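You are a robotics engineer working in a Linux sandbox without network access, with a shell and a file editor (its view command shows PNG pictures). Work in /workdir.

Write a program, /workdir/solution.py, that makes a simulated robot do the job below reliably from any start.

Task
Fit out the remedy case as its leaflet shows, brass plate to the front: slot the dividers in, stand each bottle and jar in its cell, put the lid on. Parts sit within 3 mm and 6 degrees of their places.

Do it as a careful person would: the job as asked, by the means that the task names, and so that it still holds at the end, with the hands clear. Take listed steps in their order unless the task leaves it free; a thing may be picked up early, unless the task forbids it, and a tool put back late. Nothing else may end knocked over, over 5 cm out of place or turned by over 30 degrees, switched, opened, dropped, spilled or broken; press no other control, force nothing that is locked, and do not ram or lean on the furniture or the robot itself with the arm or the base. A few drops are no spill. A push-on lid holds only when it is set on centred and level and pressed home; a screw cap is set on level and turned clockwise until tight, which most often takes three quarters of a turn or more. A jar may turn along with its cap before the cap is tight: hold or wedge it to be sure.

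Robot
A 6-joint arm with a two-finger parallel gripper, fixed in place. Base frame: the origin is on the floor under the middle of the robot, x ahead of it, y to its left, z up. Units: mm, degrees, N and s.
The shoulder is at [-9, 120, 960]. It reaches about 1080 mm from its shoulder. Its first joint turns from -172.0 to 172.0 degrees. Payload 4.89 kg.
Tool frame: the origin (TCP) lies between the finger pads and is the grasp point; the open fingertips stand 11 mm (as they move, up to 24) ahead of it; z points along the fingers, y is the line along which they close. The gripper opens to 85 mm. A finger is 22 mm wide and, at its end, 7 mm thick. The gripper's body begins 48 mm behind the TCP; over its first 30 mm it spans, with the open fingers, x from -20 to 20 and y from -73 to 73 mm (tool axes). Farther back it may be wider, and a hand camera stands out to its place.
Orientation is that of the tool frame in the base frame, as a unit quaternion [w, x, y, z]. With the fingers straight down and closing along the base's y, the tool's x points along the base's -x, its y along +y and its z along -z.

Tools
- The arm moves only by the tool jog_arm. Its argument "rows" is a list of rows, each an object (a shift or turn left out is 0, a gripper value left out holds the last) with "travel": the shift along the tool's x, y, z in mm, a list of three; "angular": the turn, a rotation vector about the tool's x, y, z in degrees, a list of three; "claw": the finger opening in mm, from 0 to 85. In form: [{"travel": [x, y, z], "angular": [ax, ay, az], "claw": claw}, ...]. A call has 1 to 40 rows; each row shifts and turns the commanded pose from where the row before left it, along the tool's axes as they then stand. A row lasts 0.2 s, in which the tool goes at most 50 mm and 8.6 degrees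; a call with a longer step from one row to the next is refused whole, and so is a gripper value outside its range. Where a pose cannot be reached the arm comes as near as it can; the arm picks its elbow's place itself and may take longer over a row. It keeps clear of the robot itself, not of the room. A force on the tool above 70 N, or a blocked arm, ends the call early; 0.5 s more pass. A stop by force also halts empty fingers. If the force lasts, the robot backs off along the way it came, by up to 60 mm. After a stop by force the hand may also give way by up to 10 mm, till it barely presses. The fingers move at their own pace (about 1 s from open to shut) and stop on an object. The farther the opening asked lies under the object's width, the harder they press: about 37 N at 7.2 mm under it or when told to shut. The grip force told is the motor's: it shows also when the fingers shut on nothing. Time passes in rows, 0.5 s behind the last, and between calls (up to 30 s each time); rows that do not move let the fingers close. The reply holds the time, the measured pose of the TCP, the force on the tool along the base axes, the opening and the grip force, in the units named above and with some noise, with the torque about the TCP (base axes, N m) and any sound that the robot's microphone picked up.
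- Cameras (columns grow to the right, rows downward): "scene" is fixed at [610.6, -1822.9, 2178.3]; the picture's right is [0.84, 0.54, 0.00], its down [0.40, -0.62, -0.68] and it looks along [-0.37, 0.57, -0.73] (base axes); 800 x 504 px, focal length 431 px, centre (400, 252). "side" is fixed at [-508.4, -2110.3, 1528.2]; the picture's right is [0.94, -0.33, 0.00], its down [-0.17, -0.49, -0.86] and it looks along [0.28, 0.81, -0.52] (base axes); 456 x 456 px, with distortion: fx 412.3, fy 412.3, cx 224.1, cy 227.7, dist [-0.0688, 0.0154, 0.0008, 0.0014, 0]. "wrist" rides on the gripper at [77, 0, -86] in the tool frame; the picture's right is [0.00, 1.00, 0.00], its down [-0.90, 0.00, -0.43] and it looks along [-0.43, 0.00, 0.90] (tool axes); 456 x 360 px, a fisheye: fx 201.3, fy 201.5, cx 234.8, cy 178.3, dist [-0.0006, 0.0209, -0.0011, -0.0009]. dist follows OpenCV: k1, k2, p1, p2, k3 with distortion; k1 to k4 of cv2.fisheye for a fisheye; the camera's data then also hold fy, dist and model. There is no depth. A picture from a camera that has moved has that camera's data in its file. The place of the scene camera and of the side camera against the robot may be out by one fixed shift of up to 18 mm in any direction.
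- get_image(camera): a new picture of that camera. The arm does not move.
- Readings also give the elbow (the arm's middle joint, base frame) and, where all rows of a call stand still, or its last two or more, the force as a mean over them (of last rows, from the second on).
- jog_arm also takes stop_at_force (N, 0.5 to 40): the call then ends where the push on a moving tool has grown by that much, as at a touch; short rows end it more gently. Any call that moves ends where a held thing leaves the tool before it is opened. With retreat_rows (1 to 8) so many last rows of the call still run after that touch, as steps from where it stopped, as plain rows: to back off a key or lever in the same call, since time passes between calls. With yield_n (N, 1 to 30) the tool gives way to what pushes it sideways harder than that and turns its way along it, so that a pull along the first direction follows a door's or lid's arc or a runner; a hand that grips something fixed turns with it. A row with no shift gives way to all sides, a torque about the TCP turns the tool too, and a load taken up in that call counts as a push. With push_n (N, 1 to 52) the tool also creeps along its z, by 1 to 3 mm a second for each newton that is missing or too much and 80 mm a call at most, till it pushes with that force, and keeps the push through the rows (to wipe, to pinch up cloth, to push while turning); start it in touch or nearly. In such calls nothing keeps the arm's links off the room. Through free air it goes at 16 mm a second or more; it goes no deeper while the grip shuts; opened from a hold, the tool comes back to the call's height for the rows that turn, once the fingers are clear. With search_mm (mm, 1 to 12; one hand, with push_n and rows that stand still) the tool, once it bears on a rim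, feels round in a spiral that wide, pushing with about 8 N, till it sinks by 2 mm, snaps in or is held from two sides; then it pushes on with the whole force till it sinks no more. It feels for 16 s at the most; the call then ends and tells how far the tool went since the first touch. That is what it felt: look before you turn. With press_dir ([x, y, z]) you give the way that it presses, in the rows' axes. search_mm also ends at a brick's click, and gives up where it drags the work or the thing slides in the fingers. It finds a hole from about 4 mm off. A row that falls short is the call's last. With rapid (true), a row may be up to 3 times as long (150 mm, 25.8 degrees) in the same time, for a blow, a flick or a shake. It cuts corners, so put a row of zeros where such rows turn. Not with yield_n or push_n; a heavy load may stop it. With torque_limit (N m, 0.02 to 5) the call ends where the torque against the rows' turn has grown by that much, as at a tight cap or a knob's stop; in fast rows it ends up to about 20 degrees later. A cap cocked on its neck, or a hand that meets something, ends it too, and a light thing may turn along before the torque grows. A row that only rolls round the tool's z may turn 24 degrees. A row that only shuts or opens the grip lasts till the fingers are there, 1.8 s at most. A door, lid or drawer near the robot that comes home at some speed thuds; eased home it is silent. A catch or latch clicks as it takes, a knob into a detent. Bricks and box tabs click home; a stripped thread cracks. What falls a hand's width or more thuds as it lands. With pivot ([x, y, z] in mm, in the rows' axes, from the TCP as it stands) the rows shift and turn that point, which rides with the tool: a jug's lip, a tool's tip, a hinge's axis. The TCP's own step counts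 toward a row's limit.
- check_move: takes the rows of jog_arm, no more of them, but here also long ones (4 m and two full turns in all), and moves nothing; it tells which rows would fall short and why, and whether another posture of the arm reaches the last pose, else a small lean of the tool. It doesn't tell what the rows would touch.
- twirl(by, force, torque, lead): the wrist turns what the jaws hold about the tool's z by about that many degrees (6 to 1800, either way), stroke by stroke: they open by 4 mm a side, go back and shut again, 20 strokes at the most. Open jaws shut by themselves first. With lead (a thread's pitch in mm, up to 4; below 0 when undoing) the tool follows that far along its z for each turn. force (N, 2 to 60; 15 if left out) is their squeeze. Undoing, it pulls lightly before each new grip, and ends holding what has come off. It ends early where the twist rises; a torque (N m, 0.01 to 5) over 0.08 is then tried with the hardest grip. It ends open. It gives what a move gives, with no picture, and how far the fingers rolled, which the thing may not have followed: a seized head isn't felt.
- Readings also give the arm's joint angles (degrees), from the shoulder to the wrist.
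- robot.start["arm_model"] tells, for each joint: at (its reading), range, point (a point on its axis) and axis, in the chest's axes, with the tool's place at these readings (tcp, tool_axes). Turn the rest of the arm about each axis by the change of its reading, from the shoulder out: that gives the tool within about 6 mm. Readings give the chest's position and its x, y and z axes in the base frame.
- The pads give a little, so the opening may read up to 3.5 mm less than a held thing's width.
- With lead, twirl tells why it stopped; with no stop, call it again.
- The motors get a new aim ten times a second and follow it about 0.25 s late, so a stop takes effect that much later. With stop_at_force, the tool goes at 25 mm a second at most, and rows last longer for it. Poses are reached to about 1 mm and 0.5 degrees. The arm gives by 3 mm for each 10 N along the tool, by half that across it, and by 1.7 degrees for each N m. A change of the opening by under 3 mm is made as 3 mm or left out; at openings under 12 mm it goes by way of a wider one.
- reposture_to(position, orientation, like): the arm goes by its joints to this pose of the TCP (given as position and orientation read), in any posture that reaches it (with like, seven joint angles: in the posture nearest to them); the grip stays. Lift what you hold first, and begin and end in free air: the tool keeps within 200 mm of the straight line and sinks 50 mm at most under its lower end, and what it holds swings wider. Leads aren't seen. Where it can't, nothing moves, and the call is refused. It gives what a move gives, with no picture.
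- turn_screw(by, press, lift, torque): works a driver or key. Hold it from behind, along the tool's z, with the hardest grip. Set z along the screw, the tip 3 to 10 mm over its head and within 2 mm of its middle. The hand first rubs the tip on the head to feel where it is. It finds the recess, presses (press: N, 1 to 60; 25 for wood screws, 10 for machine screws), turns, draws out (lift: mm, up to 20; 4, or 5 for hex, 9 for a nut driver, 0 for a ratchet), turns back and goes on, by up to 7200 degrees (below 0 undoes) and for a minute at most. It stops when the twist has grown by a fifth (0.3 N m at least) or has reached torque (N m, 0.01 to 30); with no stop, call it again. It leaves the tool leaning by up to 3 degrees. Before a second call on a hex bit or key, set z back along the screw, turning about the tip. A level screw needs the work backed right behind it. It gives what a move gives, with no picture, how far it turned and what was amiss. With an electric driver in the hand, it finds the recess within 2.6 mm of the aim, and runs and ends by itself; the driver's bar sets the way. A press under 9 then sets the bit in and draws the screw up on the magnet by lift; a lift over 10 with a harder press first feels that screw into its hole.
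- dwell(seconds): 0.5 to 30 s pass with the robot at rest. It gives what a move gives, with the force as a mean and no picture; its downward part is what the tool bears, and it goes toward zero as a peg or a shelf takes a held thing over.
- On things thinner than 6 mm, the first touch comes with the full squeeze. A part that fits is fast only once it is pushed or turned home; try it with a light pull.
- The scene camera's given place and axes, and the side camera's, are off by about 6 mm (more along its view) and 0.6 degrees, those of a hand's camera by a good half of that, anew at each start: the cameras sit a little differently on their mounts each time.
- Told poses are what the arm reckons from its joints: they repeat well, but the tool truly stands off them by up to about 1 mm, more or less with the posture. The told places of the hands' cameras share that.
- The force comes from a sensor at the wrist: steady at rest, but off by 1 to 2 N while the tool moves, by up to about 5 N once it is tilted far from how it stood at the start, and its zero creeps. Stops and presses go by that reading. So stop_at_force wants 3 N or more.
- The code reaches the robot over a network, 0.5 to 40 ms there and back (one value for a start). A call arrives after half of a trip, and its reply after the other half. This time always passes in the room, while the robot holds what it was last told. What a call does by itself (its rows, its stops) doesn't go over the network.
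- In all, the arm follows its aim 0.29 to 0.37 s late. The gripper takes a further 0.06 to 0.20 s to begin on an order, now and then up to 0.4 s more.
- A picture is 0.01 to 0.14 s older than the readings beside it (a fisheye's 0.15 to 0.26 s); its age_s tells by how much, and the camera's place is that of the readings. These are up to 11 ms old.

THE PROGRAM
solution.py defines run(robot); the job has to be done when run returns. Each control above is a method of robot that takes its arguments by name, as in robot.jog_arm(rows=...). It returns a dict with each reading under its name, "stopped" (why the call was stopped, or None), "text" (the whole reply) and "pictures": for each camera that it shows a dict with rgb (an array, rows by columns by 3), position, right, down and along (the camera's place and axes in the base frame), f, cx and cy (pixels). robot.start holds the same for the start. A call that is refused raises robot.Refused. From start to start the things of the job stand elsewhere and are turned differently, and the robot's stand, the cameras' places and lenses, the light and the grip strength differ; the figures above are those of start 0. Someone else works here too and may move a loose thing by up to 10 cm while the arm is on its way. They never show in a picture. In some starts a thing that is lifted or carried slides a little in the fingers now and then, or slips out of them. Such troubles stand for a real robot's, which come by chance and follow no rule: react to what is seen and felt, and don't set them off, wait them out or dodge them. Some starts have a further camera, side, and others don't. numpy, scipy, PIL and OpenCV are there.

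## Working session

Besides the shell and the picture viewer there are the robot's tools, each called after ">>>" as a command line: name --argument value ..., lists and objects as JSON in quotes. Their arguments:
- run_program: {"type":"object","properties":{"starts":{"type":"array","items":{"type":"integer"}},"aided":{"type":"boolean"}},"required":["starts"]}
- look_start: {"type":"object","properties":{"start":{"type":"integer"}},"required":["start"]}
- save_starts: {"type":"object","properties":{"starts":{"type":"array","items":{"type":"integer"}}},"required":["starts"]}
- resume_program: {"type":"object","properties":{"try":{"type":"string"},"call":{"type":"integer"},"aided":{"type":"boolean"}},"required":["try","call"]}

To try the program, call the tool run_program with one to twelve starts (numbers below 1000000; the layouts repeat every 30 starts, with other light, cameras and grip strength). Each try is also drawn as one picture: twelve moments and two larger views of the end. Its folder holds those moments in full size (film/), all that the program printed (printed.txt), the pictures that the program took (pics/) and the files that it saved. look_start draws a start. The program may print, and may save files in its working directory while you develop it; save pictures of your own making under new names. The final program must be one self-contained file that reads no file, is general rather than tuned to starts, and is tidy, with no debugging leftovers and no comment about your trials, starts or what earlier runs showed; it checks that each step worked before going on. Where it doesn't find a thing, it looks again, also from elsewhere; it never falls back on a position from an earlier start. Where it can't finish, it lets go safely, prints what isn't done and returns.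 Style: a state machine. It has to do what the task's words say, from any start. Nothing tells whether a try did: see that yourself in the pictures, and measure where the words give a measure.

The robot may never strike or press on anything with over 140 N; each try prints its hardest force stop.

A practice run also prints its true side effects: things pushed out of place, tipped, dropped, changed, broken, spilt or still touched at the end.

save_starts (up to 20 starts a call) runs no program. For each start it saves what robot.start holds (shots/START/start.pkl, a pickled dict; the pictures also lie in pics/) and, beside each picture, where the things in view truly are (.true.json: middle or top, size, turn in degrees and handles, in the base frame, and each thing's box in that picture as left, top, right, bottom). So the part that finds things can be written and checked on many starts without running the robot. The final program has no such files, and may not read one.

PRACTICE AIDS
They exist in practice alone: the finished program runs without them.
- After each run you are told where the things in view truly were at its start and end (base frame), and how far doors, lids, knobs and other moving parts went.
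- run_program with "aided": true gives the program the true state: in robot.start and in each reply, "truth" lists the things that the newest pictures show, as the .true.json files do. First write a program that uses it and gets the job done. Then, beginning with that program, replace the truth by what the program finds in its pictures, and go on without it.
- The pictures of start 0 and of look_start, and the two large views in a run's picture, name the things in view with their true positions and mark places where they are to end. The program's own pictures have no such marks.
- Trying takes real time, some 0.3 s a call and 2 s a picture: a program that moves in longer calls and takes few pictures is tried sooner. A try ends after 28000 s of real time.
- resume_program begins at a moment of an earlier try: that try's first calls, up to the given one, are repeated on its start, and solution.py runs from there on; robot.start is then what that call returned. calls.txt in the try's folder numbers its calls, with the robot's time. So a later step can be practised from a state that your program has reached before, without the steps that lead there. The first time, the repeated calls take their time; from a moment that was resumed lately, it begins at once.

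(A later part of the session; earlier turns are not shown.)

View /workdir/v/a.png

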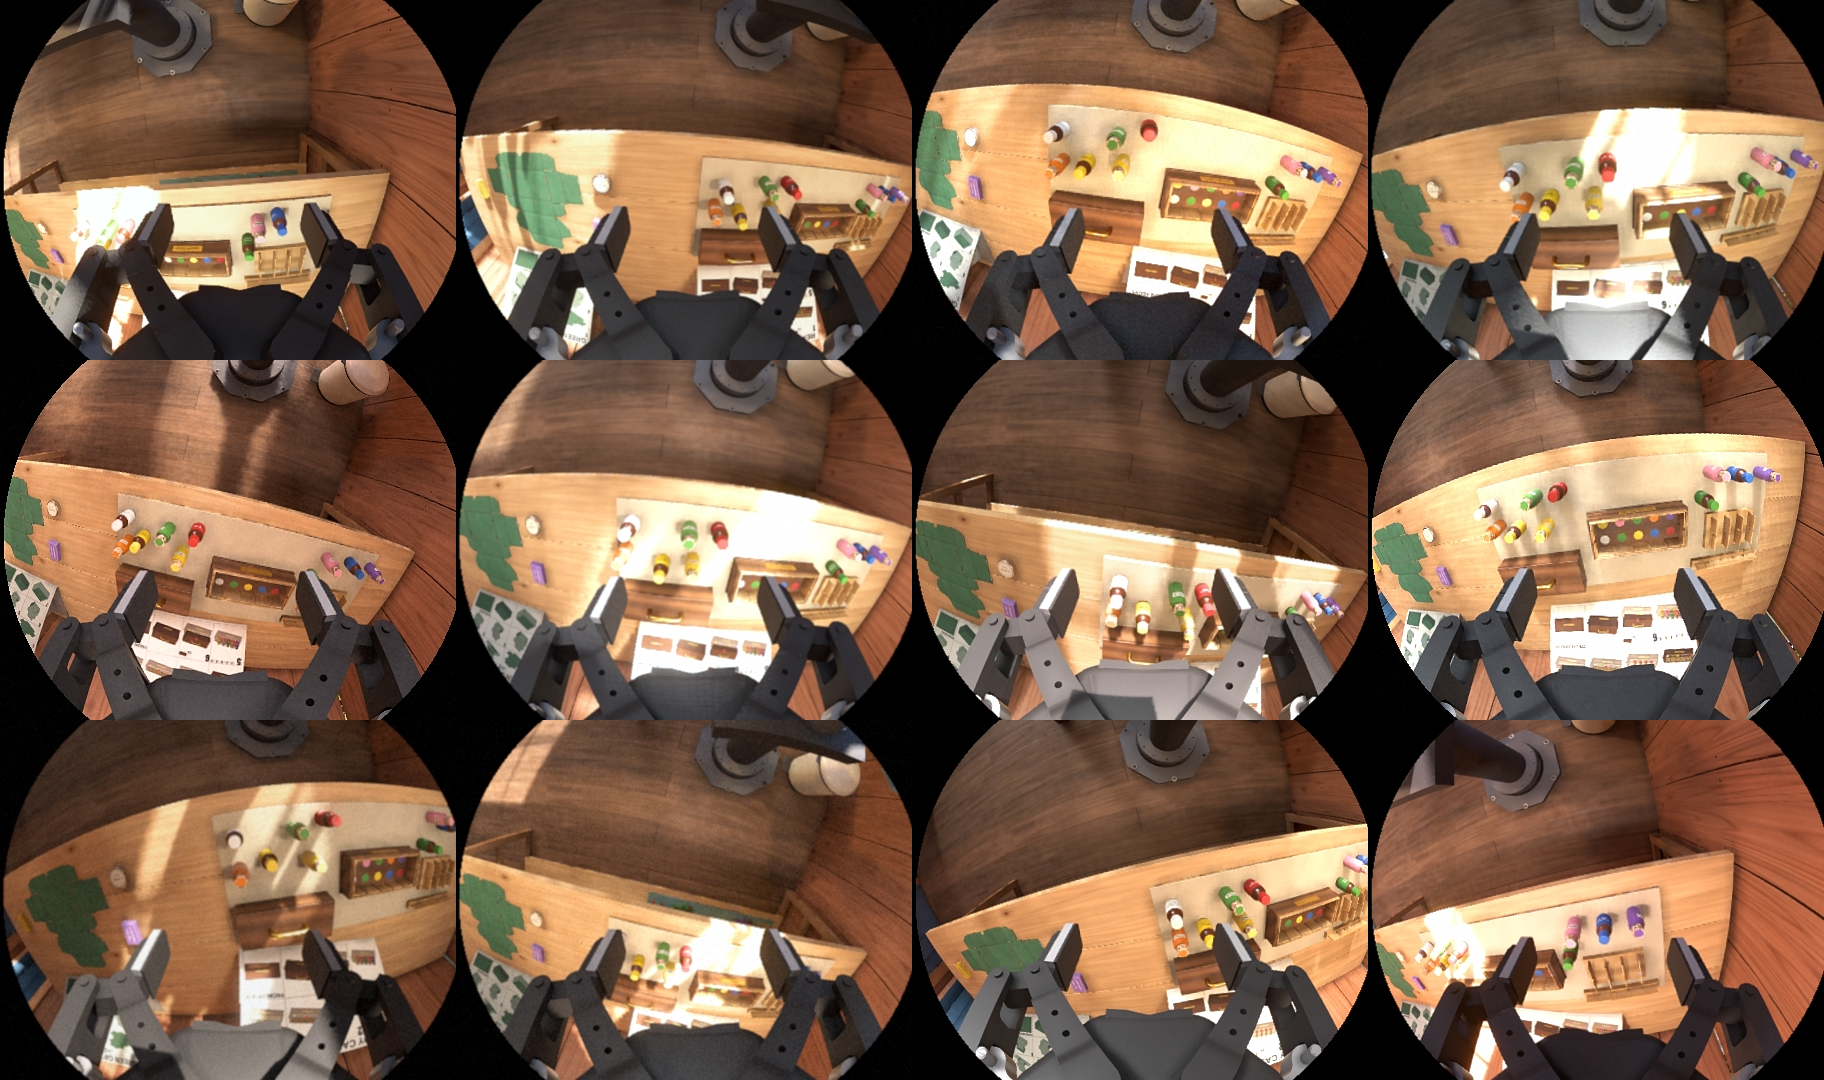

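View /workdir/v/b.png

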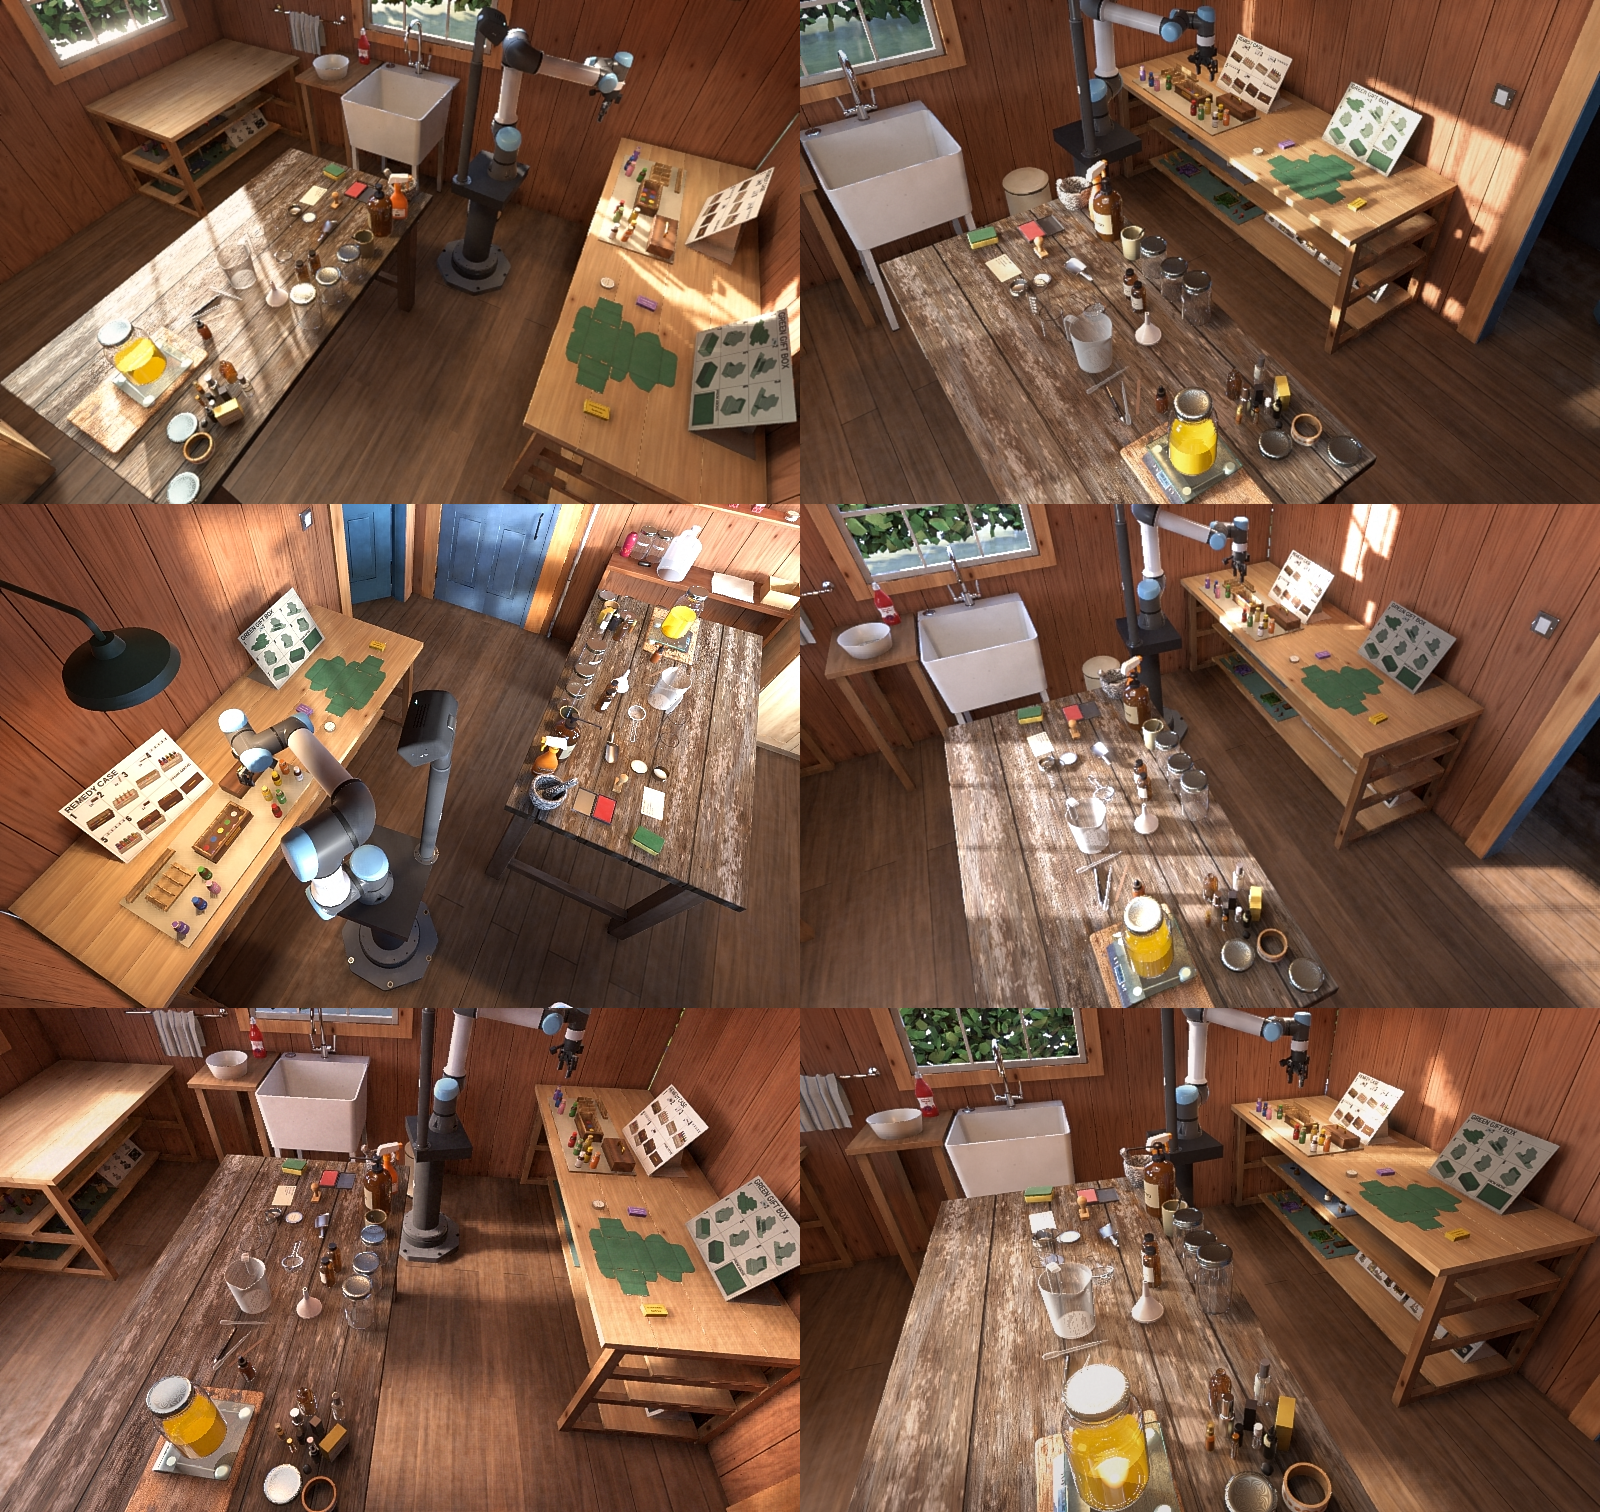

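View /workdir/runs/002_start1/pics/000_wrist.png

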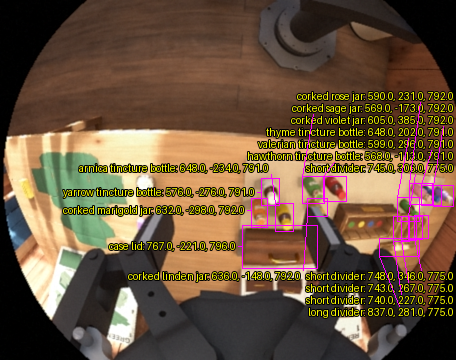

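```bash
cd /workdir; ls -R runs | head -30; python3 -c "
import pickle,json,glob,numpy as np
from scipy.spatial.transform import Rotation as R
np.set_printoptions(precision=3,suppress=True,linewidth=200)
for s in range(20):
    d=pickle.load(open(f'shots/{s}/start.pkl','rb'))
    p=d['pictures']['wrist']
    q=d['orientation']; Rm=R.from_quat([q[1],q[2],q[3],q[0]]).as_matrix()
    print(s,Rm.T@(p['position']-np.array(d['position'])),Rm.T@p['right'],Rm.T@p['along'],p['f'],p['fy'],p['cx'],p['cy'],p['dist'],p['rgb'].shape)
"
python3 -c "
import cv2
i=cv2.imread('/workdir/shots/2/pics/000_scene.png')
cv2.imwrite('/workdir/v/a.png',cv2.resize(i[210:450,40:320],None,fx=5,fy=5,interpolation=cv2.INTER_CUBIC))"

```

```text
runs:
002_start1

runs/002_start1:
pics

runs/002_start1/pics:
000_scene.json
000_scene.png
000_side.json
000_side.png
000_wrist.json
000_wrist.png
0 [ 77.7  -0.7 -86.8] [-0.  1.  0.] [-0.431 -0.001  0.902] 201.3 201.5 234.8 178.3 [-0.001  0.021 -0.001 -0.001] (360, 456, 3)
1 [ 77.601  -0.618 -86.499] [-0.     1.     0.001] [-0.431 -0.001  0.902] 201.3 201.5 234.8 178.3 [-0.001  0.021 -0.001 -0.001] (360, 456, 3)
2 [ 77.5  -0.7 -86.7] [ 0.002  1.    -0.   ] [-0.432  0.001  0.902] 201.3 201.5 234.8 178.3 [-0.001  0.021 -0.001 -0.001] (360, 456, 3)
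3 [ 77.701  -0.545 -86.6  ] [ 0.001  1.    -0.002] [-0.429  0.002  0.903] 201.3 201.5 234.8 178.3 [-0.001  0.021 -0.001 -0.001] (360, 456, 3)
4 [ 77.528  -0.518 -86.654] [-0.  1.  0.] [-0.429 -0.001  0.903] 201.3 201.5 234.8 178.3 [-0.001  0.021 -0.001 -0.001] (360, 456, 3)
5 [ 77.674  -0.418 -86.644] [ 0.     1.    -0.002] [-0.43   0.002  0.903] 201.3 201.5 234.8 178.3 [-0.001  0.021 -0.001 -0.001] (360, 456, 3)
6 [ 77.5  -0.6 -86.7] [0.    1.    0.002] [-0.431 -0.002  0.902] 201.3 201.5 234.8 178.3 [-0.001  0.021 -0.001 -0.001] (360, 456, 3)
7 [ 77.299  -0.555 -86.7  ] [0.    1.    0.001] [-0.43  -0.001  0.903] 201.3 201.5 234.8 178.3 [-0.001  0.021 -0.001 -0.001] (360, 456, 3)
8 [ 78.   -0.6 -86.6] [-0.  1. -0.] [-0.43  -0.     0.903] 201.3 201.5 234.8 178.3 [-0.001  0.021 -0.001 -0.001] (360, 456, 3)
9 [ 77.8  -0.6 -86.7] [0.001 1.    0.   ] [-0.43   0.     0.903] 201.3 201.5 234.8 178.3 [-0.001  0.021 -0.001 -0.001] (360, 456, 3)
10 [ 78.     -0.873 -86.398] [ 0.001  1.    -0.001] [-0.429  0.002  0.903] 201.3 201.5 234.8 178.3 [-0.001  0.021 -0.001 -0.001] (360, 456, 3)
11 [ 77.774  -0.6   -86.945] [ 0.     1.    -0.001] [-0.429  0.001  0.903] 201.3 201.5 234.8 178.3 [-0.001  0.021 -0.001 -0.001] (360, 456, 3)
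12 [ 77.627  -0.527 -86.757] [0.001 1.    0.001] [-0.431 -0.     0.903] 201.3 201.5 234.8 178.3 [-0.001  0.021 -0.001 -0.001] (360, 456, 3)
13 [ 77.401  -0.245 -86.8  ] [-0.  1.  0.] [-0.43  -0.     0.903] 201.3 201.5 234.8 178.3 [-0.001  0.021 -0.001 -0.001] (360, 456, 3)
14 [ 77.3  -0.5 -86.7] [-0.002  1.    -0.   ] [-0.43  -0.     0.903] 201.3 201.5 234.8 178.3 [-0.001  0.021 -0.001 -0.001] (360, 456, 3)
15 [ 77.472  -0.455 -86.445] [0.001 1.    0.001] [-0.431  0.     0.903] 201.3 201.5 234.8 178.3 [-0.001  0.021 -0.001 -0.001] (360, 456, 3)
16 [ 77.354  -0.245 -86.71 ] [-0.001  1.     0.001] [-0.43  -0.002  0.903] 201.3 201.5 234.8 178.3 [-0.001  0.021 -0.001 -0.001] (360, 456, 3)
17 [ 77.7  -0.2 -86.9] [0.    1.    0.001] [-0.429 -0.001  0.903] 201.3 201.5 234.8 178.3 [-0.001  0.021 -0.001 -0.001] (360, 456, 3)
18 [ 77.6  -0.6 -86.5] [-0.001  1.     0.001] [-0.428 -0.001  0.904] 201.3 201.5 234.8 178.3 [-0.001  0.021 -0.001 -0.001] (360, 456, 3)
19 [ 77.227  -0.127 -86.555] [-0.     1.     0.002] [-0.428 -0.002  0.904] 201.3 201.5 234.8 178.3 [-0.001  0.021 -0.001 -0.001] (360, 456, 3)
```

View /workdir/v/a.png

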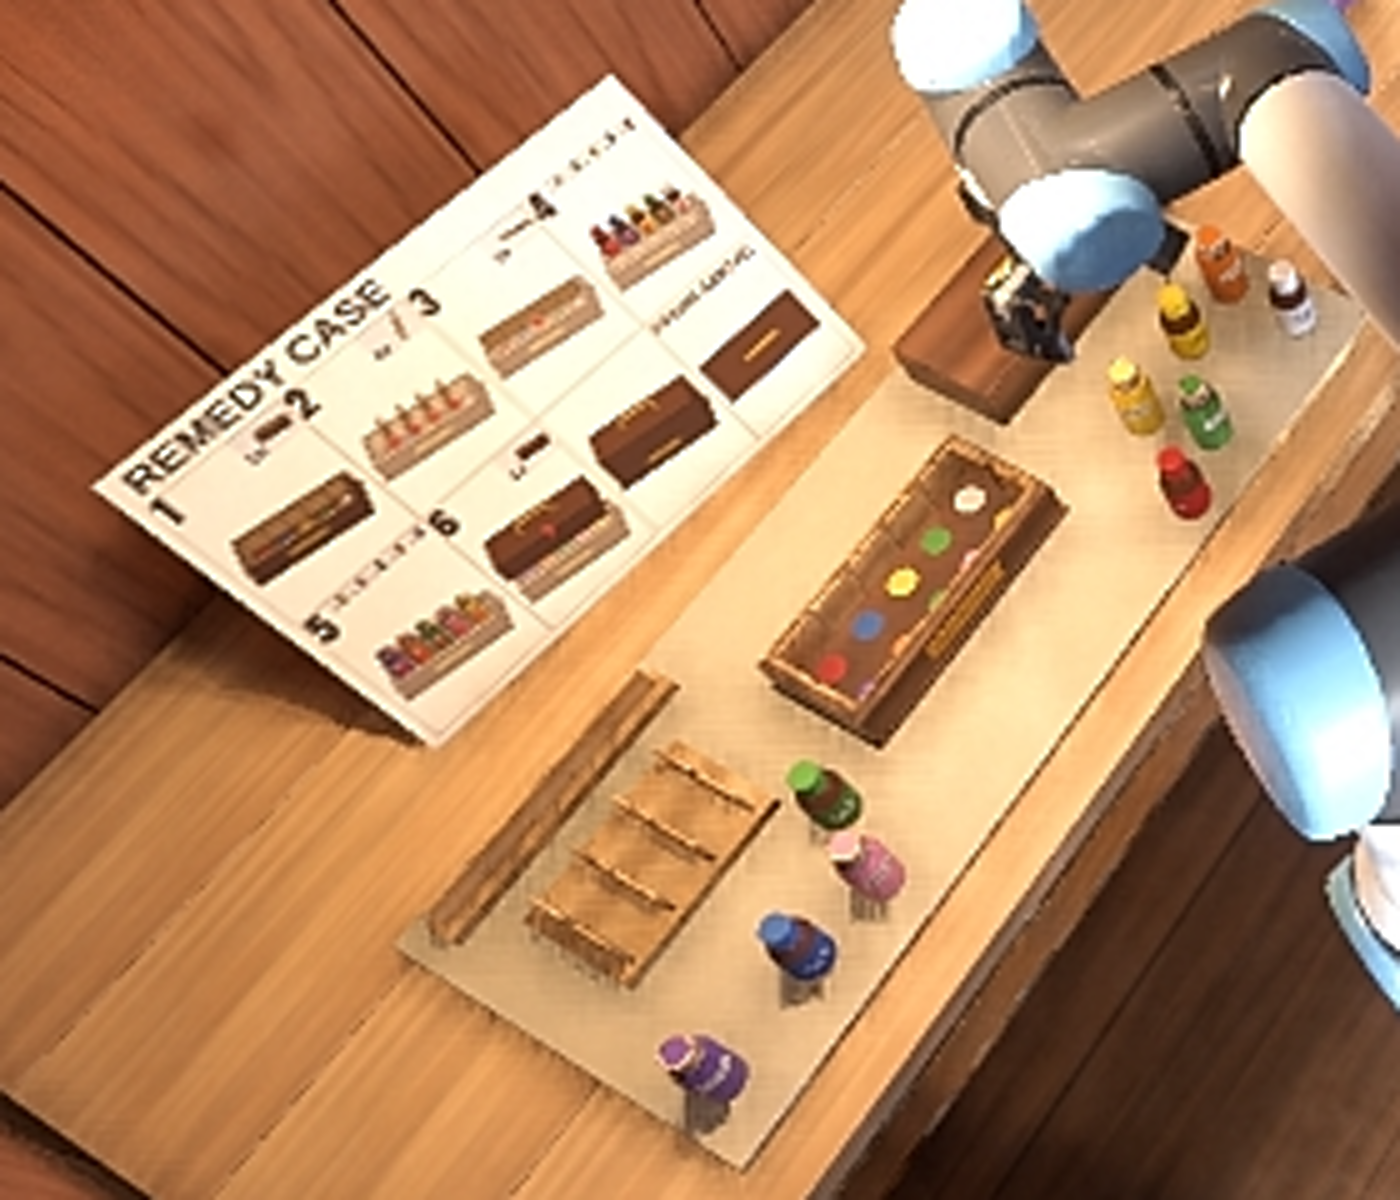

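```bash
mkdir -p /workdir/dev; cd /workdir/dev; cat > base.py <<'EOF'
import numpy as np, cv2, pickle, time
from scipy.spatial.transform import Rotation as Rot
np.set_printoptions(precision=2,suppress=True,linewidth=200)
def qmat(q): return Rot.from_quat([q[1],q[2],q[3],q[0]]).as_matrix()
DOWN=np.diag([-1.,1,-1])
def Rz(a): return Rot.from_euler('z',a,degrees=True).as_matrix()
def Ry(a): return Rot.from_euler('y',a,degrees=True).as_matrix()
def Rx(a): return Rot.from_euler('x',a,degrees=True).as_matrix()
class Arm:
    def __init__(s,robot):
        s.r=robot; s.take(robot.start); s.log=[]
    def take(s,d):
        s.d=d; s.p=np.array(d['position'],float); s.R=qmat(d['orientation']); return d
    def rows(s,way,step=45,turn=8,claw=None):
        p,R=s.p,s.R; rows=[]
        for q,Q in way:
            q=np.array(q,float); rv=Rot.from_matrix(R.T@Q).as_rotvec()
            n=max(1,int(np.ceil(max(np.linalg.norm(q-p)/step,np.degrees(np.linalg.norm(rv))/turn))))
            for i in range(n):
                Ri=R@Rot.from_rotvec(rv*i/n).as_matrix()
                row={'travel':(Ri.T@(q-p)/n).tolist(),'angular':np.degrees(rv/n).tolist()}
                if claw is not None: row['claw']=claw
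                rows.append(row)
            p,R=q,Q
        return rows
    def go(s,p,R=None,step=45,turn=8,claw=None,settle=0,**k):
        R=s.R if R is None else R
        rows=s.rows([(p,R)],step,turn,claw)+[{}]*settle
        for i in range(0,len(rows),40):
            d=s.take(s.r.jog_arm(rows=rows[i:i+40],**k))
        print('go',np.array(p),'err',s.p-p,np.degrees(Rot.from_matrix(s.R@R.T).as_rotvec()),'F',d['ft_force'],'M',d['moment'],'op',d['opening'],d['stopped'],list(d.get('pictures',{})),'t',d['clock'])
        return d
    def pic(s,tag):
        d=s.take(s.r.get_image(camera='wrist'))
        s.log.append(dict(tag=tag,p=s.p,R=s.R,pic=d['pictures']['wrist'],opening=d['opening'],truth=d.get('truth'),joints=d['joint angles']))
        return d
    def save(s): pickle.dump(s.log,open('log.pkl','wb'))
EOF
cat > ex1.py <<'EOF'
def run(robot):
    a=Arm(robot)
    T=robot.start['truth']; print(T)
    th=T['things'] if isinstance(T,dict) else T
    ld=[t for t in th if t['name']=='long divider'][0]
    yaw=ld['yaw']+90; F=Rz(yaw); O=np.array([ld['centre'][0],ld['centre'][1],752.])
    def W(x,y,z): return O+F@np.array([x,y,z])
    R=F@DOWN
    d=a.go(W(-100,-250,280),R); print(d['text']); d=a.pic('over'); print(d['text'])
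    a.go(W(-80,-250,150),R,settle=2); a.pic('case')
    a.go(W(-20,-250,100),R,settle=2); a.pic('case2')
    a.go(W(-20,-320,100),R,settle=2); a.pic('case3')
    a.go(W(-80,-250,100),F@Rz(90)@DOWN,settle=2); a.pic('case4')
    a.go(W(-80,-250,150),R,settle=2)
    a.go(W(-60,0,130),R,settle=2); a.pic('rack')
    a.go(W(-70,0,110),F@Rz(90)@DOWN,settle=2); a.pic('rack2')
    a.go(W(-200,0,150),R,settle=2); a.pic('b1')
    a.go(W(-150,-500,150),R,settle=2); a.pic('b2')
    a.go(W(-30,-500,150),R,settle=2); a.pic('lid')
    a.go(W(-60,-250,250),F@Ry(-30)@DOWN,settle=2); a.pic('leaf')
    a.go(W(30,-330,230),F@Ry(-30)@DOWN,settle=2); a.pic('leaf2')
    a.go(W(30,-200,230),F@Ry(-30)@DOWN,settle=2); a.pic('leaf3')
    a.save()
EOF
cat base.py ex1.py > ../solution.py
```

```text
(no output)
```

>>> run_program --starts '[2]' --aided true

```text
start 2: the program crashed; ended at 2 s after 2 calls; force stops 0; side effects: none; picture: runs/003_start2/film.png
truly, at the start (base frame, mm): short divider middle [747.0, 302.0, 775.0], turned -98.0 degrees; short divider middle [742.0, 263.0, 775.0], turned -98.0 degrees; short divider middle [736.0, 223.0, 775.0], turned -98.0 degrees; short divider middle [731.0, 183.0, 775.0], turned -98.0 degrees; long divider middle [831.0, 231.0, 775.0], turned -98.0 degrees; hawthorn tincture bottle middle [518.0, -142.0, 791.0], turned -14.0 degrees; valerian tincture bottle middle [595.0, 262.0, 791.0], turned -98.0 degrees; arnica tincture bottle middle [589.0, -272.0, 791.0], turned -98.0 degrees; thyme tincture bottle middle [638.0, 166.0, 791.0], turned -98.0 degrees; yarrow tincture bottle middle [517.0, -323.0, 791.0], turned -98.0 degrees; corked violet jar middle [607.0, 351.0, 792.0], turned -98.0 degrees; corked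 marigold jar middle [586.0, -332.0, 792.0], turned -98.0 degrees; corked sage jar middle [533.0, -204.0, 792.0], turned -98.0 degrees; corked rose jar middle [582.0, 198.0, 792.0], turned -98.0 degrees; corked linden jar middle [590.0, -196.0, 792.0], turned 29.0 degrees; case lid middle [726.0, -265.0, 796.0], turned -98.0 degrees
truly, at the end (base frame, mm): short divider middle [747.0, 302.0, 775.0], turned -98.0 degrees; short divider middle [742.0, 263.0, 775.0], turned -98.0 degrees; short divider middle [736.0, 223.0, 775.0], turned -98.0 degrees; short divider middle [731.0, 183.0, 775.0], turned -98.0 degrees; long divider middle [831.0, 231.0, 775.0], turned -98.0 degrees; hawthorn tincture bottle middle [518.0, -142.0, 791.0], turned -14.0 degrees; valerian tincture bottle middle [595.0, 262.0, 791.0], turned -98.0 degrees; arnica tincture bottle middle [589.0, -272.0, 791.0], turned -98.0 degrees; thyme tincture bottle middle [638.0, 166.0, 791.0], turned -98.0 degrees; yarrow tincture bottle middle [517.0, -323.0, 791.0], turned -98.0 degrees; corked violet jar middle [607.0, 351.0, 792.0], turned -98.0 degrees; corked marigold jar middle [586.0, -332.0, 792.0], turned -98.0 degrees; corked sage jar middle [533.0, -204.0, 792.0], turned -98.0 degrees; corked rose jar middle [582.0, 198.0, 792.0], turned -98.0 degrees; corked linden jar middle [590.0, -196.0, 792.0], turned 29.0 degrees; case lid middle [726.0, -265.0, 796.0], turned -98.0 degrees
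30.0]}, {'name': 'thyme tincture bottle', 'centre': [638.0, 166.0, 791.0], 'size': [33.0, 33.0, 78.0], 'yaw': -98.0, 'tilt': 0, 'foot_top_z': [752.0, 830.0]}, {'name': 'yarrow tincture bottle', 'centre': [517.0, -323.0, 791.0], 'size': [33.0, 33.0, 78.0], 'yaw': -98.0, 'tilt': 0, 'foot_top_z': [752.0, 830.0]}, {'name': 'corked violet jar', 'centre': [607.0, 351.0, 792.0], 'size': [33.0, 33.0, 80.0], 'yaw': -98.0, 'tilt': 0, 'foot_top_z': [752.0, 832.0]}, {'name': 'corked marigold jar', 'centre': [586.0, -332.0, 792.0], 'size': [33.0, 33.0, 80.0], 'yaw': -98.0, 'tilt': 0, 'foot_top_z': [752.0, 832.0]}, {'name': 'corked sage jar', 'centre': [533.0, -204.0, 792.0], 'size': [33.0, 33.0, 80.0], 'yaw': -98.0, 'tilt': 0, 'foot_top_z': [752.0, 832.0]}, {'name': 'corked rose jar', 'centre': [582.0, 198.0, 792.0], 'size': [33.0, 33.0, 80.0], 'yaw': -98.0, 'tilt': 0, 'foot_top_z': [752.0, 832.0]}, {'name': 'corked linden jar', 'centre': [590.0, -196.0, 792.0], 'size': [33.0, 33.0, 80.0], 'yaw': 29.0, 'tilt': 0, 'foot_top_z': [752.0, 832.0]}, {'name': 'case lid', 'centre': [726.0, -265.0, 796.0], 'size': [218.0, 98.0, 87.0], 'yaw': -98.0, 'tilt': 0, 'foot_top_z': [752.0, 839.0], 'handles': [[726.0, -265.0, 831.0]]}]
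go [ 697.18   -2.65 1032.  ] err [ 0.12  0.65 -0.5 ] [-0.08  0.47  0.09] F [-0.1, -0.6, -0.2] M [0.07, -0.03, 0.02] op 85.2 None [] t 1.9
clock: 1.9
position: [697.3, -2.0, 1031.5]
orientation: [-0.004, 0.069, 0.998, -0.001]
ft_force: [-0.1, -0.6, -0.2]
moment: [0.07, -0.03, 0.02]
opening: 85.2
grasp_force: 0.1
joint angles: [-12.3, 19.5, 0.0, 83.2, 102.4, 90.1, -4.4]
elbow: [200.0, -23.1, 1361.0]
joints allow a turn about the tool's z of: [180.0, -170.0]
chest position: [0.4, -0.2, 960.2]
chest axes: [[1.0, 0.0001, -0.0001], [-0.0001, 1.0, 0.0], [0.0001, 0.0, 1.0]]
Traceback (most recent call last):
  File "solution.py", line 46, in run
    d=a.go(W(-100,-250,280),R); print(d['text']); d=a.pic('over'); print(d['text'])
                                                    ~~~~~^^^^^^^^
  File "solution.py", line 34, in pic
    d=s.take(s.r.get_image(camera='wrist'))
  File "solution.py", line 13, in take
    s.d=d; s.p=np.array(d['position'],float); s.R=qmat(d['orientation']); return d
                        ~^^^^^^^^^^^^
KeyError: 'position'
```

>>> run_program --starts '[2]' --aided true

```text
start 2: the program ran to its end; ended at 36 s after 27 calls; force stops 0; side effects: none; picture: runs/004_start2/film.png
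truly, at the start (base frame, mm): short divider middle [747.0, 302.0, 775.0], turned -98.0 degrees; short divider middle [742.0, 263.0, 775.0], turned -98.0 degrees; short divider middle [736.0, 223.0, 775.0], turned -98.0 degrees; short divider middle [731.0, 183.0, 775.0], turned -98.0 degrees; long divider middle [831.0, 231.0, 775.0], turned -98.0 degrees; hawthorn tincture bottle middle [518.0, -142.0, 791.0], turned -14.0 degrees; valerian tincture bottle middle [595.0, 262.0, 791.0], turned -98.0 degrees; arnica tincture bottle middle [589.0, -272.0, 791.0], turned -98.0 degrees; thyme tincture bottle middle [638.0, 166.0, 791.0], turned -98.0 degrees; yarrow tincture bottle middle [517.0, -323.0, 791.0], turned -98.0 degrees; corked violet jar middle [607.0, 351.0, 792.0], turned -98.0 degrees; corked marigold jar middle [586.0, -332.0, 792.0], turned -98.0 degrees; corked sage jar middle [533.0, -204.0, 792.0], turned -98.0 degrees; corked rose jar middle [582.0, 198.0, 792.0], turned -98.0 degrees; corked linden jar middle [590.0, -196.0, 792.0], turned 29.0 degrees; case lid middle [726.0, -265.0, 796.0], turned -98.0 degrees
truly, at the end (base frame, mm): short divider middle [747.0, 302.0, 775.0], turned -98.0 degrees; short divider middle [742.0, 263.0, 775.0], turned -98.0 degrees; short divider middle [736.0, 223.0, 775.0], turned -98.0 degrees; short divider middle [731.0, 183.0, 775.0], turned -98.0 degrees; long divider middle [831.0, 231.0, 775.0], turned -98.0 degrees; hawthorn tincture bottle middle [518.0, -142.0, 791.0], turned -14.0 degrees; valerian tincture bottle middle [595.0, 262.0, 791.0], turned -98.0 degrees; arnica tincture bottle middle [589.0, -272.0, 791.0], turned -98.0 degrees; thyme tincture bottle middle [638.0, 166.0, 791.0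], turned -98.0 degrees; yarrow tincture bottle middle [517.0, -323.0, 791.0], turned -98.0 degrees; corked violet jar middle [607.0, 351.0, 792.0], turned -98.0 degrees; corked marigold jar middle [586.0, -332.0, 792.0], turned -98.0 degrees; corked sage jar middle [533.0, -204.0, 792.0], turned -98.0 degrees; corked rose jar middle [582.0, 198.0, 792.0], turned -98.0 degrees; corked linden jar middle [590.0, -196.0, 792.0], turned 29.0 degrees; case lid middle [726.0, -265.0, 796.0], turned -98.0 degrees
go [ 697.18   -2.65 1032.  ] err [-0.48 -0.75  0.1 ] [-0.13 -0.22  0.32] F [-0.3, -0.2, 0.1] M [0.03, -0.03, 0.0] op 85.2 None [] t 2.9
clock: 2.9
position: [696.7, -3.4, 1032.1]
orientation: [0.002, 0.067, 0.998, -0.001]
ft_force: [-0.3, -0.2, 0.1]
moment: [0.03, -0.03, 0.0]
opening: 85.2
grasp_force: 0.1
joint angles: [-12.4, 19.2, 0.0, 83.8, 103.2, 90.1, -4.7]
elbow: [198.0, -23.1, 1361.0]
joints allow a turn about the tool's z of: [180.0, -170.0]
chest position: [0.3, -0.2, 960.2]
chest axes: [[1.0, 0.0, 0.0], [0.0, 1.0, 0.0], [0.0, 0.0, 1.0]]
taken ['stopped', 'text', 'taken', 'truth', 'pictures']
go [716.99  -5.43 902.  ] err [-0.29  0.23 -0.2 ] [-0.1   0.24 -0.26] F [0.0, -0.2, 0.4] M [0.03, 0.0, 0.03] op 85.2 None [] t 4.6
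go [776.4  -13.78 852.  ] err [-0.2   0.78  0.3 ] [ 0.11 -0.12 -0.15] F [-0.2, -0.1, -0.3] M [0.02, -0.03, 0.0] op 85.2 None [] t 7.0
go [766.66 -83.1  852.  ] err [ 0.44 -0.3  -0.1 ] [ 0.11 -0.12 -0.15] F [-0.1, -0.2, 0.2] M [0.03, 0.0, 0.02] op 85.2 None [] t 8.5
go [716.99  -5.43 852.  ] err [0.41 0.33 0.  ] [0.09 0.08 0.13] F [0.4, -0.6, 0.0] M [0.09, 0.05, 0.01] op 85.2 None [] t 12.0
go [716.99  -5.43 902.  ] err [-0.29  0.43  0.3 ] [0.   0.   0.32] F [-0.2, -0.1, -0.2] M [0.02, -0.03, -0.02] op 85.2 None [] t 15.6
go [771.58 239.35 882.  ] err [ 0.52 -0.25 -0.2 ] [-0.22  0.13 -0.26] F [-0.2, -0.3, 0.0] M [0.04, -0.03, 0.01] op 85.2 None [] t 17.8
go [761.68 240.74 862.  ] err [ 0.42  0.26 -0.4 ] [0.01 0.16 0.13] F [0.2, -0.1, -0.1] M [0.02, 0.02, 0.02] op 85.2 None [] t 21.4
go [632.95 258.83 902.  ] err [-0.25 -0.53  0.2 ] [ 0.2  -0.36  0.2 ] F [0.6, -0.3, -0.5] M [0.05, 0.09, -0.01] op 85.2 None [] t 24.9
go [ 612.87 -243.26  902.  ] err [-2.67  0.26  0.2 ] [ 0.02  0.34 -0.26] F [0.3, 0.1, 0.0] M [0.0, 0.05, 0.0] op 85.2 None [] t 28.4
go [ 731.71 -259.96  902.  ] err [ 0.89  0.46 -0.1 ] [-0.01 -0.11 -0.14] F [0.1, 0.1, -0.1] M [-0.04, 0.02, 0.0] op 85.2 None [] t 30.1
go [ 736.79   -8.22 1002.  ] err [-0.79 -0.78 -0.2 ] [ 0.03  0.14 -0.07] F [-0.2, 1.1, 0.7] M [-0.1, 0.0, -0.1] op 85.2 None [] t 32.6
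go [814.78 -99.96 982.  ] err [0.32 0.16 0.2 ] [-0.22 -0.2   0.34] F [0.1, 2.1, 0.7] M [-0.23, 0.05, -0.18] op 85.2 None [] t 34.3
go [832.87  28.77 982.  ] err [0.33 0.83 0.4 ] [ 0.28  0.12 -0.12] F [-0.1, 1.7, 0.4] M [-0.17, -0.02, -0.14] op 85.2 None [] t 36.1
```

```bash
cd /workdir; ls -R runs/004_start2 | head -70; cat runs/004_start2/calls.txt | cut -c1-200 | head -8; cat > dev/show.py <<'EOF'
import sys,pickle,cv2,numpy as np
run=sys.argv[1]; sc=float(sys.argv[2]); cols=int(sys.argv[3]); idx=[int(x) for x in sys.argv[4:]]
L=pickle.load(open(f'/workdir/runs/{run}/log.pkl','rb'))
if not idx: idx=range(len(L))
ims=[]
for i in idx:
    im=cv2.resize(L[i]['pic']['rgb'][...,::-1],None,fx=sc,fy=sc,interpolation=cv2.INTER_CUBIC)
    cv2.putText(im,f"{i} {L[i]['tag']}",(5,20),0,0.6,(0,255,255),2); ims.append(im)
while len(ims)%cols: ims.append(ims[0]*0)
cv2.imwrite('/workdir/v/a.png',np.vstack([np.hstack(ims[i:i+cols]) for i in range(0,len(ims),cols)]))
EOF
python3 dev/show.py 004_start2 2 2 1 2 3 4
```

```text
runs/004_start2:
calls.txt
film
film.png
log.pkl
pics
printed.txt
solution.py

runs/004_start2/film:
00_0s.png
01_7s.png
02_7s.png
03_12s.png
04_18s.png
05_18s.png
06_25s.png
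07_25s.png
08_30s.png
09_36s.png
10_36s.png
11_36s.png

runs/004_start2/pics:
000_scene.json
000_scene.png
000_side.json
000_side.png
000_wrist.json
000_wrist.png
002_wrist.json
002_wrist.png
004_wrist.json
004_wrist.png
007_wrist.json
007_wrist.png
009_wrist.json
009_wrist.png
012_wrist.json
012_wrist.png
016_wrist.json
016_wrist.png
018_wrist.json
018_wrist.png
021_wrist.json
021_wrist.png
023_wrist.json
023_wrist.png
026_wrist.json
026_wrist.png
028_wrist.json
028_wrist.png
030_wrist.json
030_wrist.png
033_wrist.json
033_wrist.png
1 2.9 s jog_arm
2 2.9 s get_image
3 4.6 s jog_arm
4 4.6 s get_image
5 7.0 s jog_arm
6 7.0 s get_image
7 8.5 s jog_arm
8 8.5 s get_image
```

View /workdir/v/a.png

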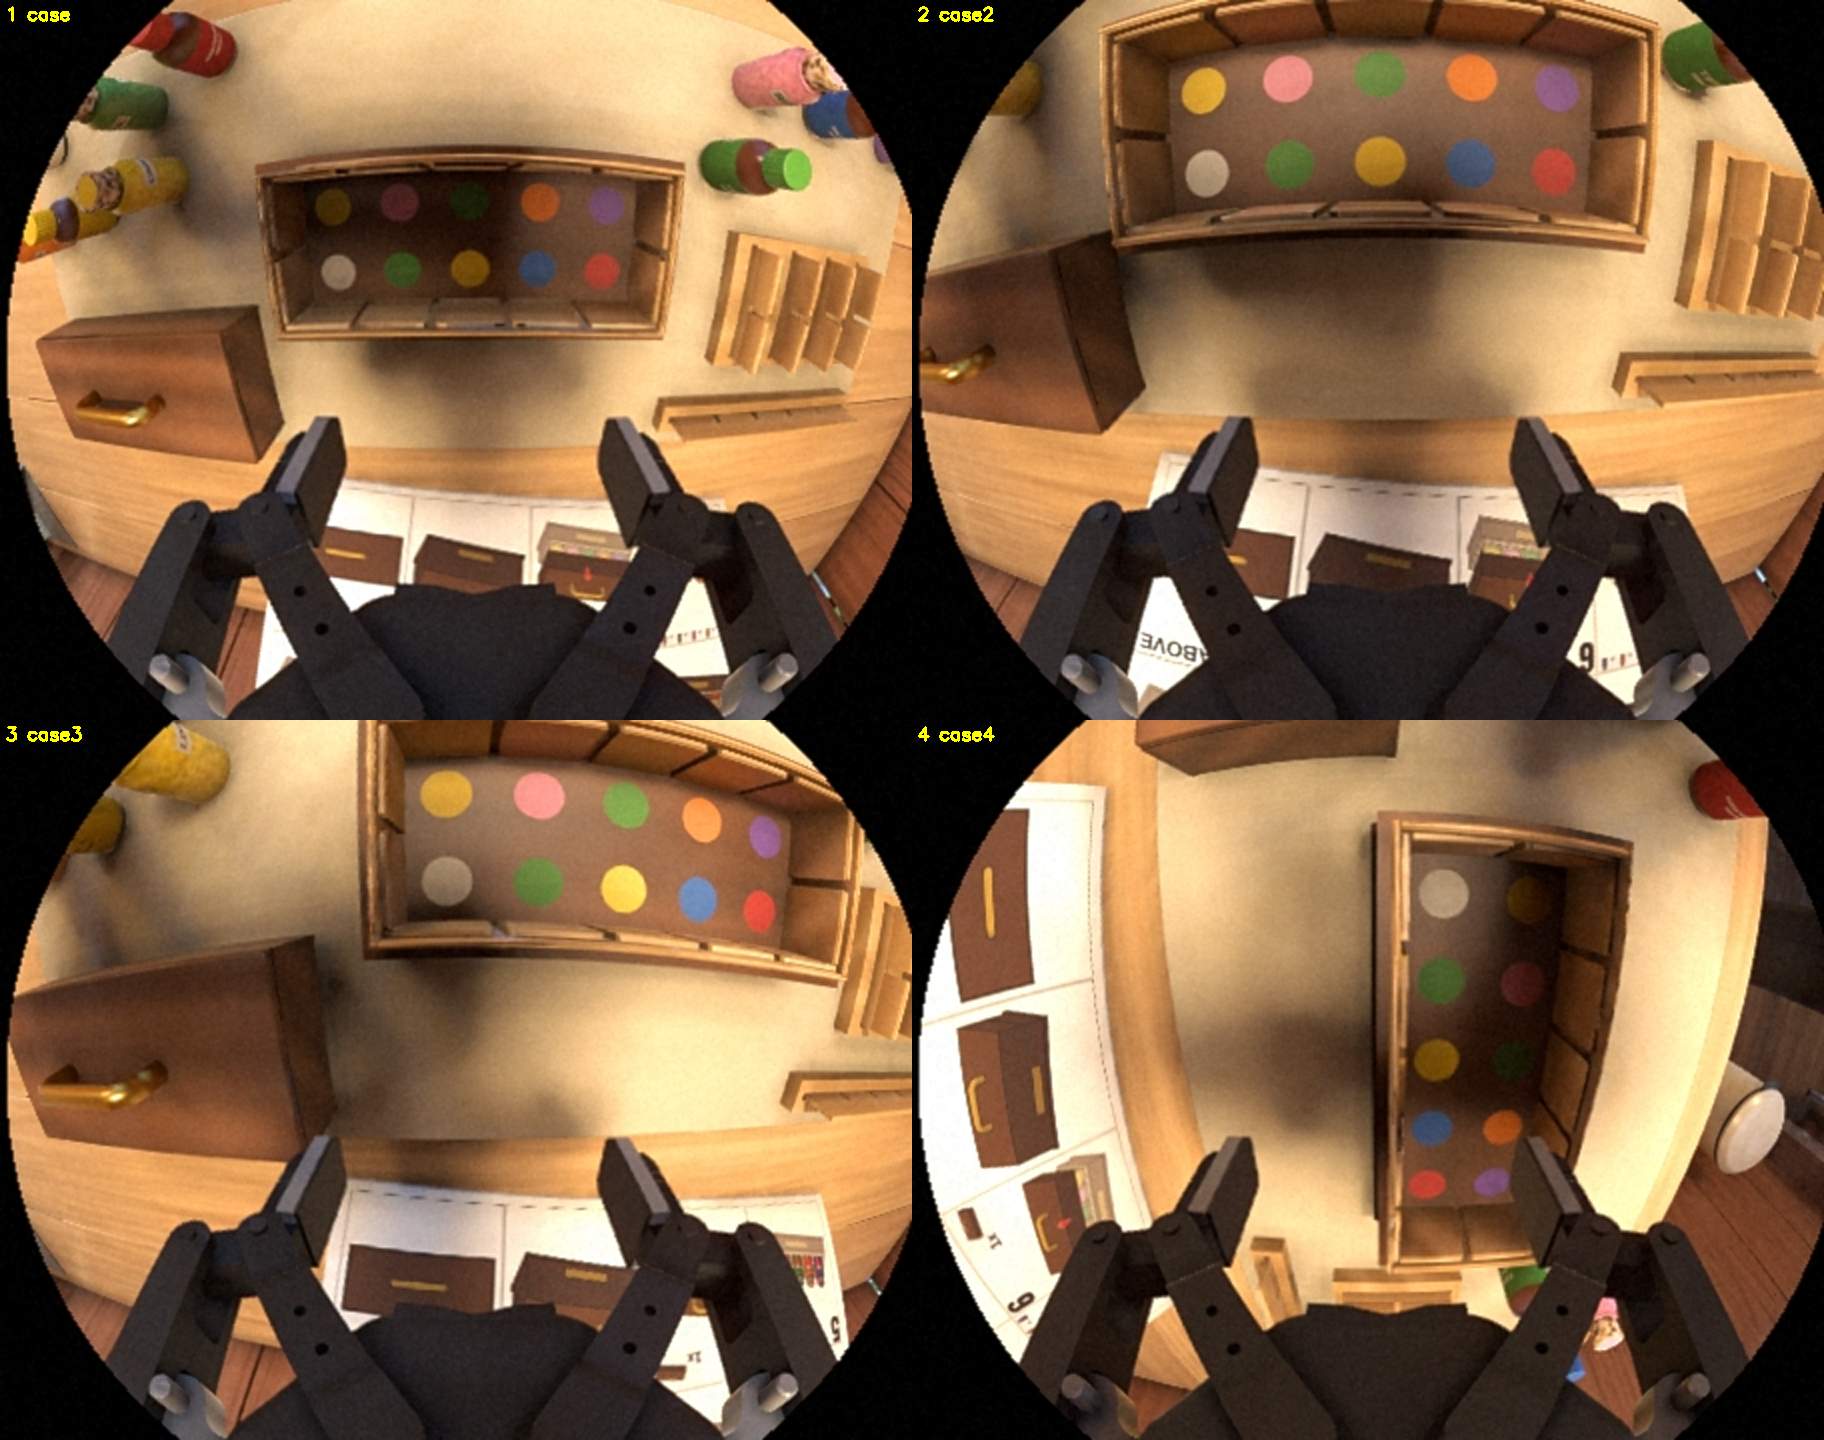

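```bash
cd /workdir; python3 dev/show.py 004_start2 2 2 5 6 7 8; cp v/a.png v/b.png;  python3 - <<'EOF'
import sys,pickle,cv2,numpy as np
L=pickle.load(open(f'/workdir/runs/004_start2/log.pkl','rb'))
ims=[cv2.resize(L[i]['pic']['rgb'][::-1,::-1,::-1],None,fx=2,fy=2,interpolation=cv2.INTER_CUBIC) for i in (9,10,11,12)]
cv2.imwrite('/workdir/v/a.png',np.vstack([np.hstack(ims[:2]),np.hstack(ims[2:])]))
EOF
```

```text
(no output)
```

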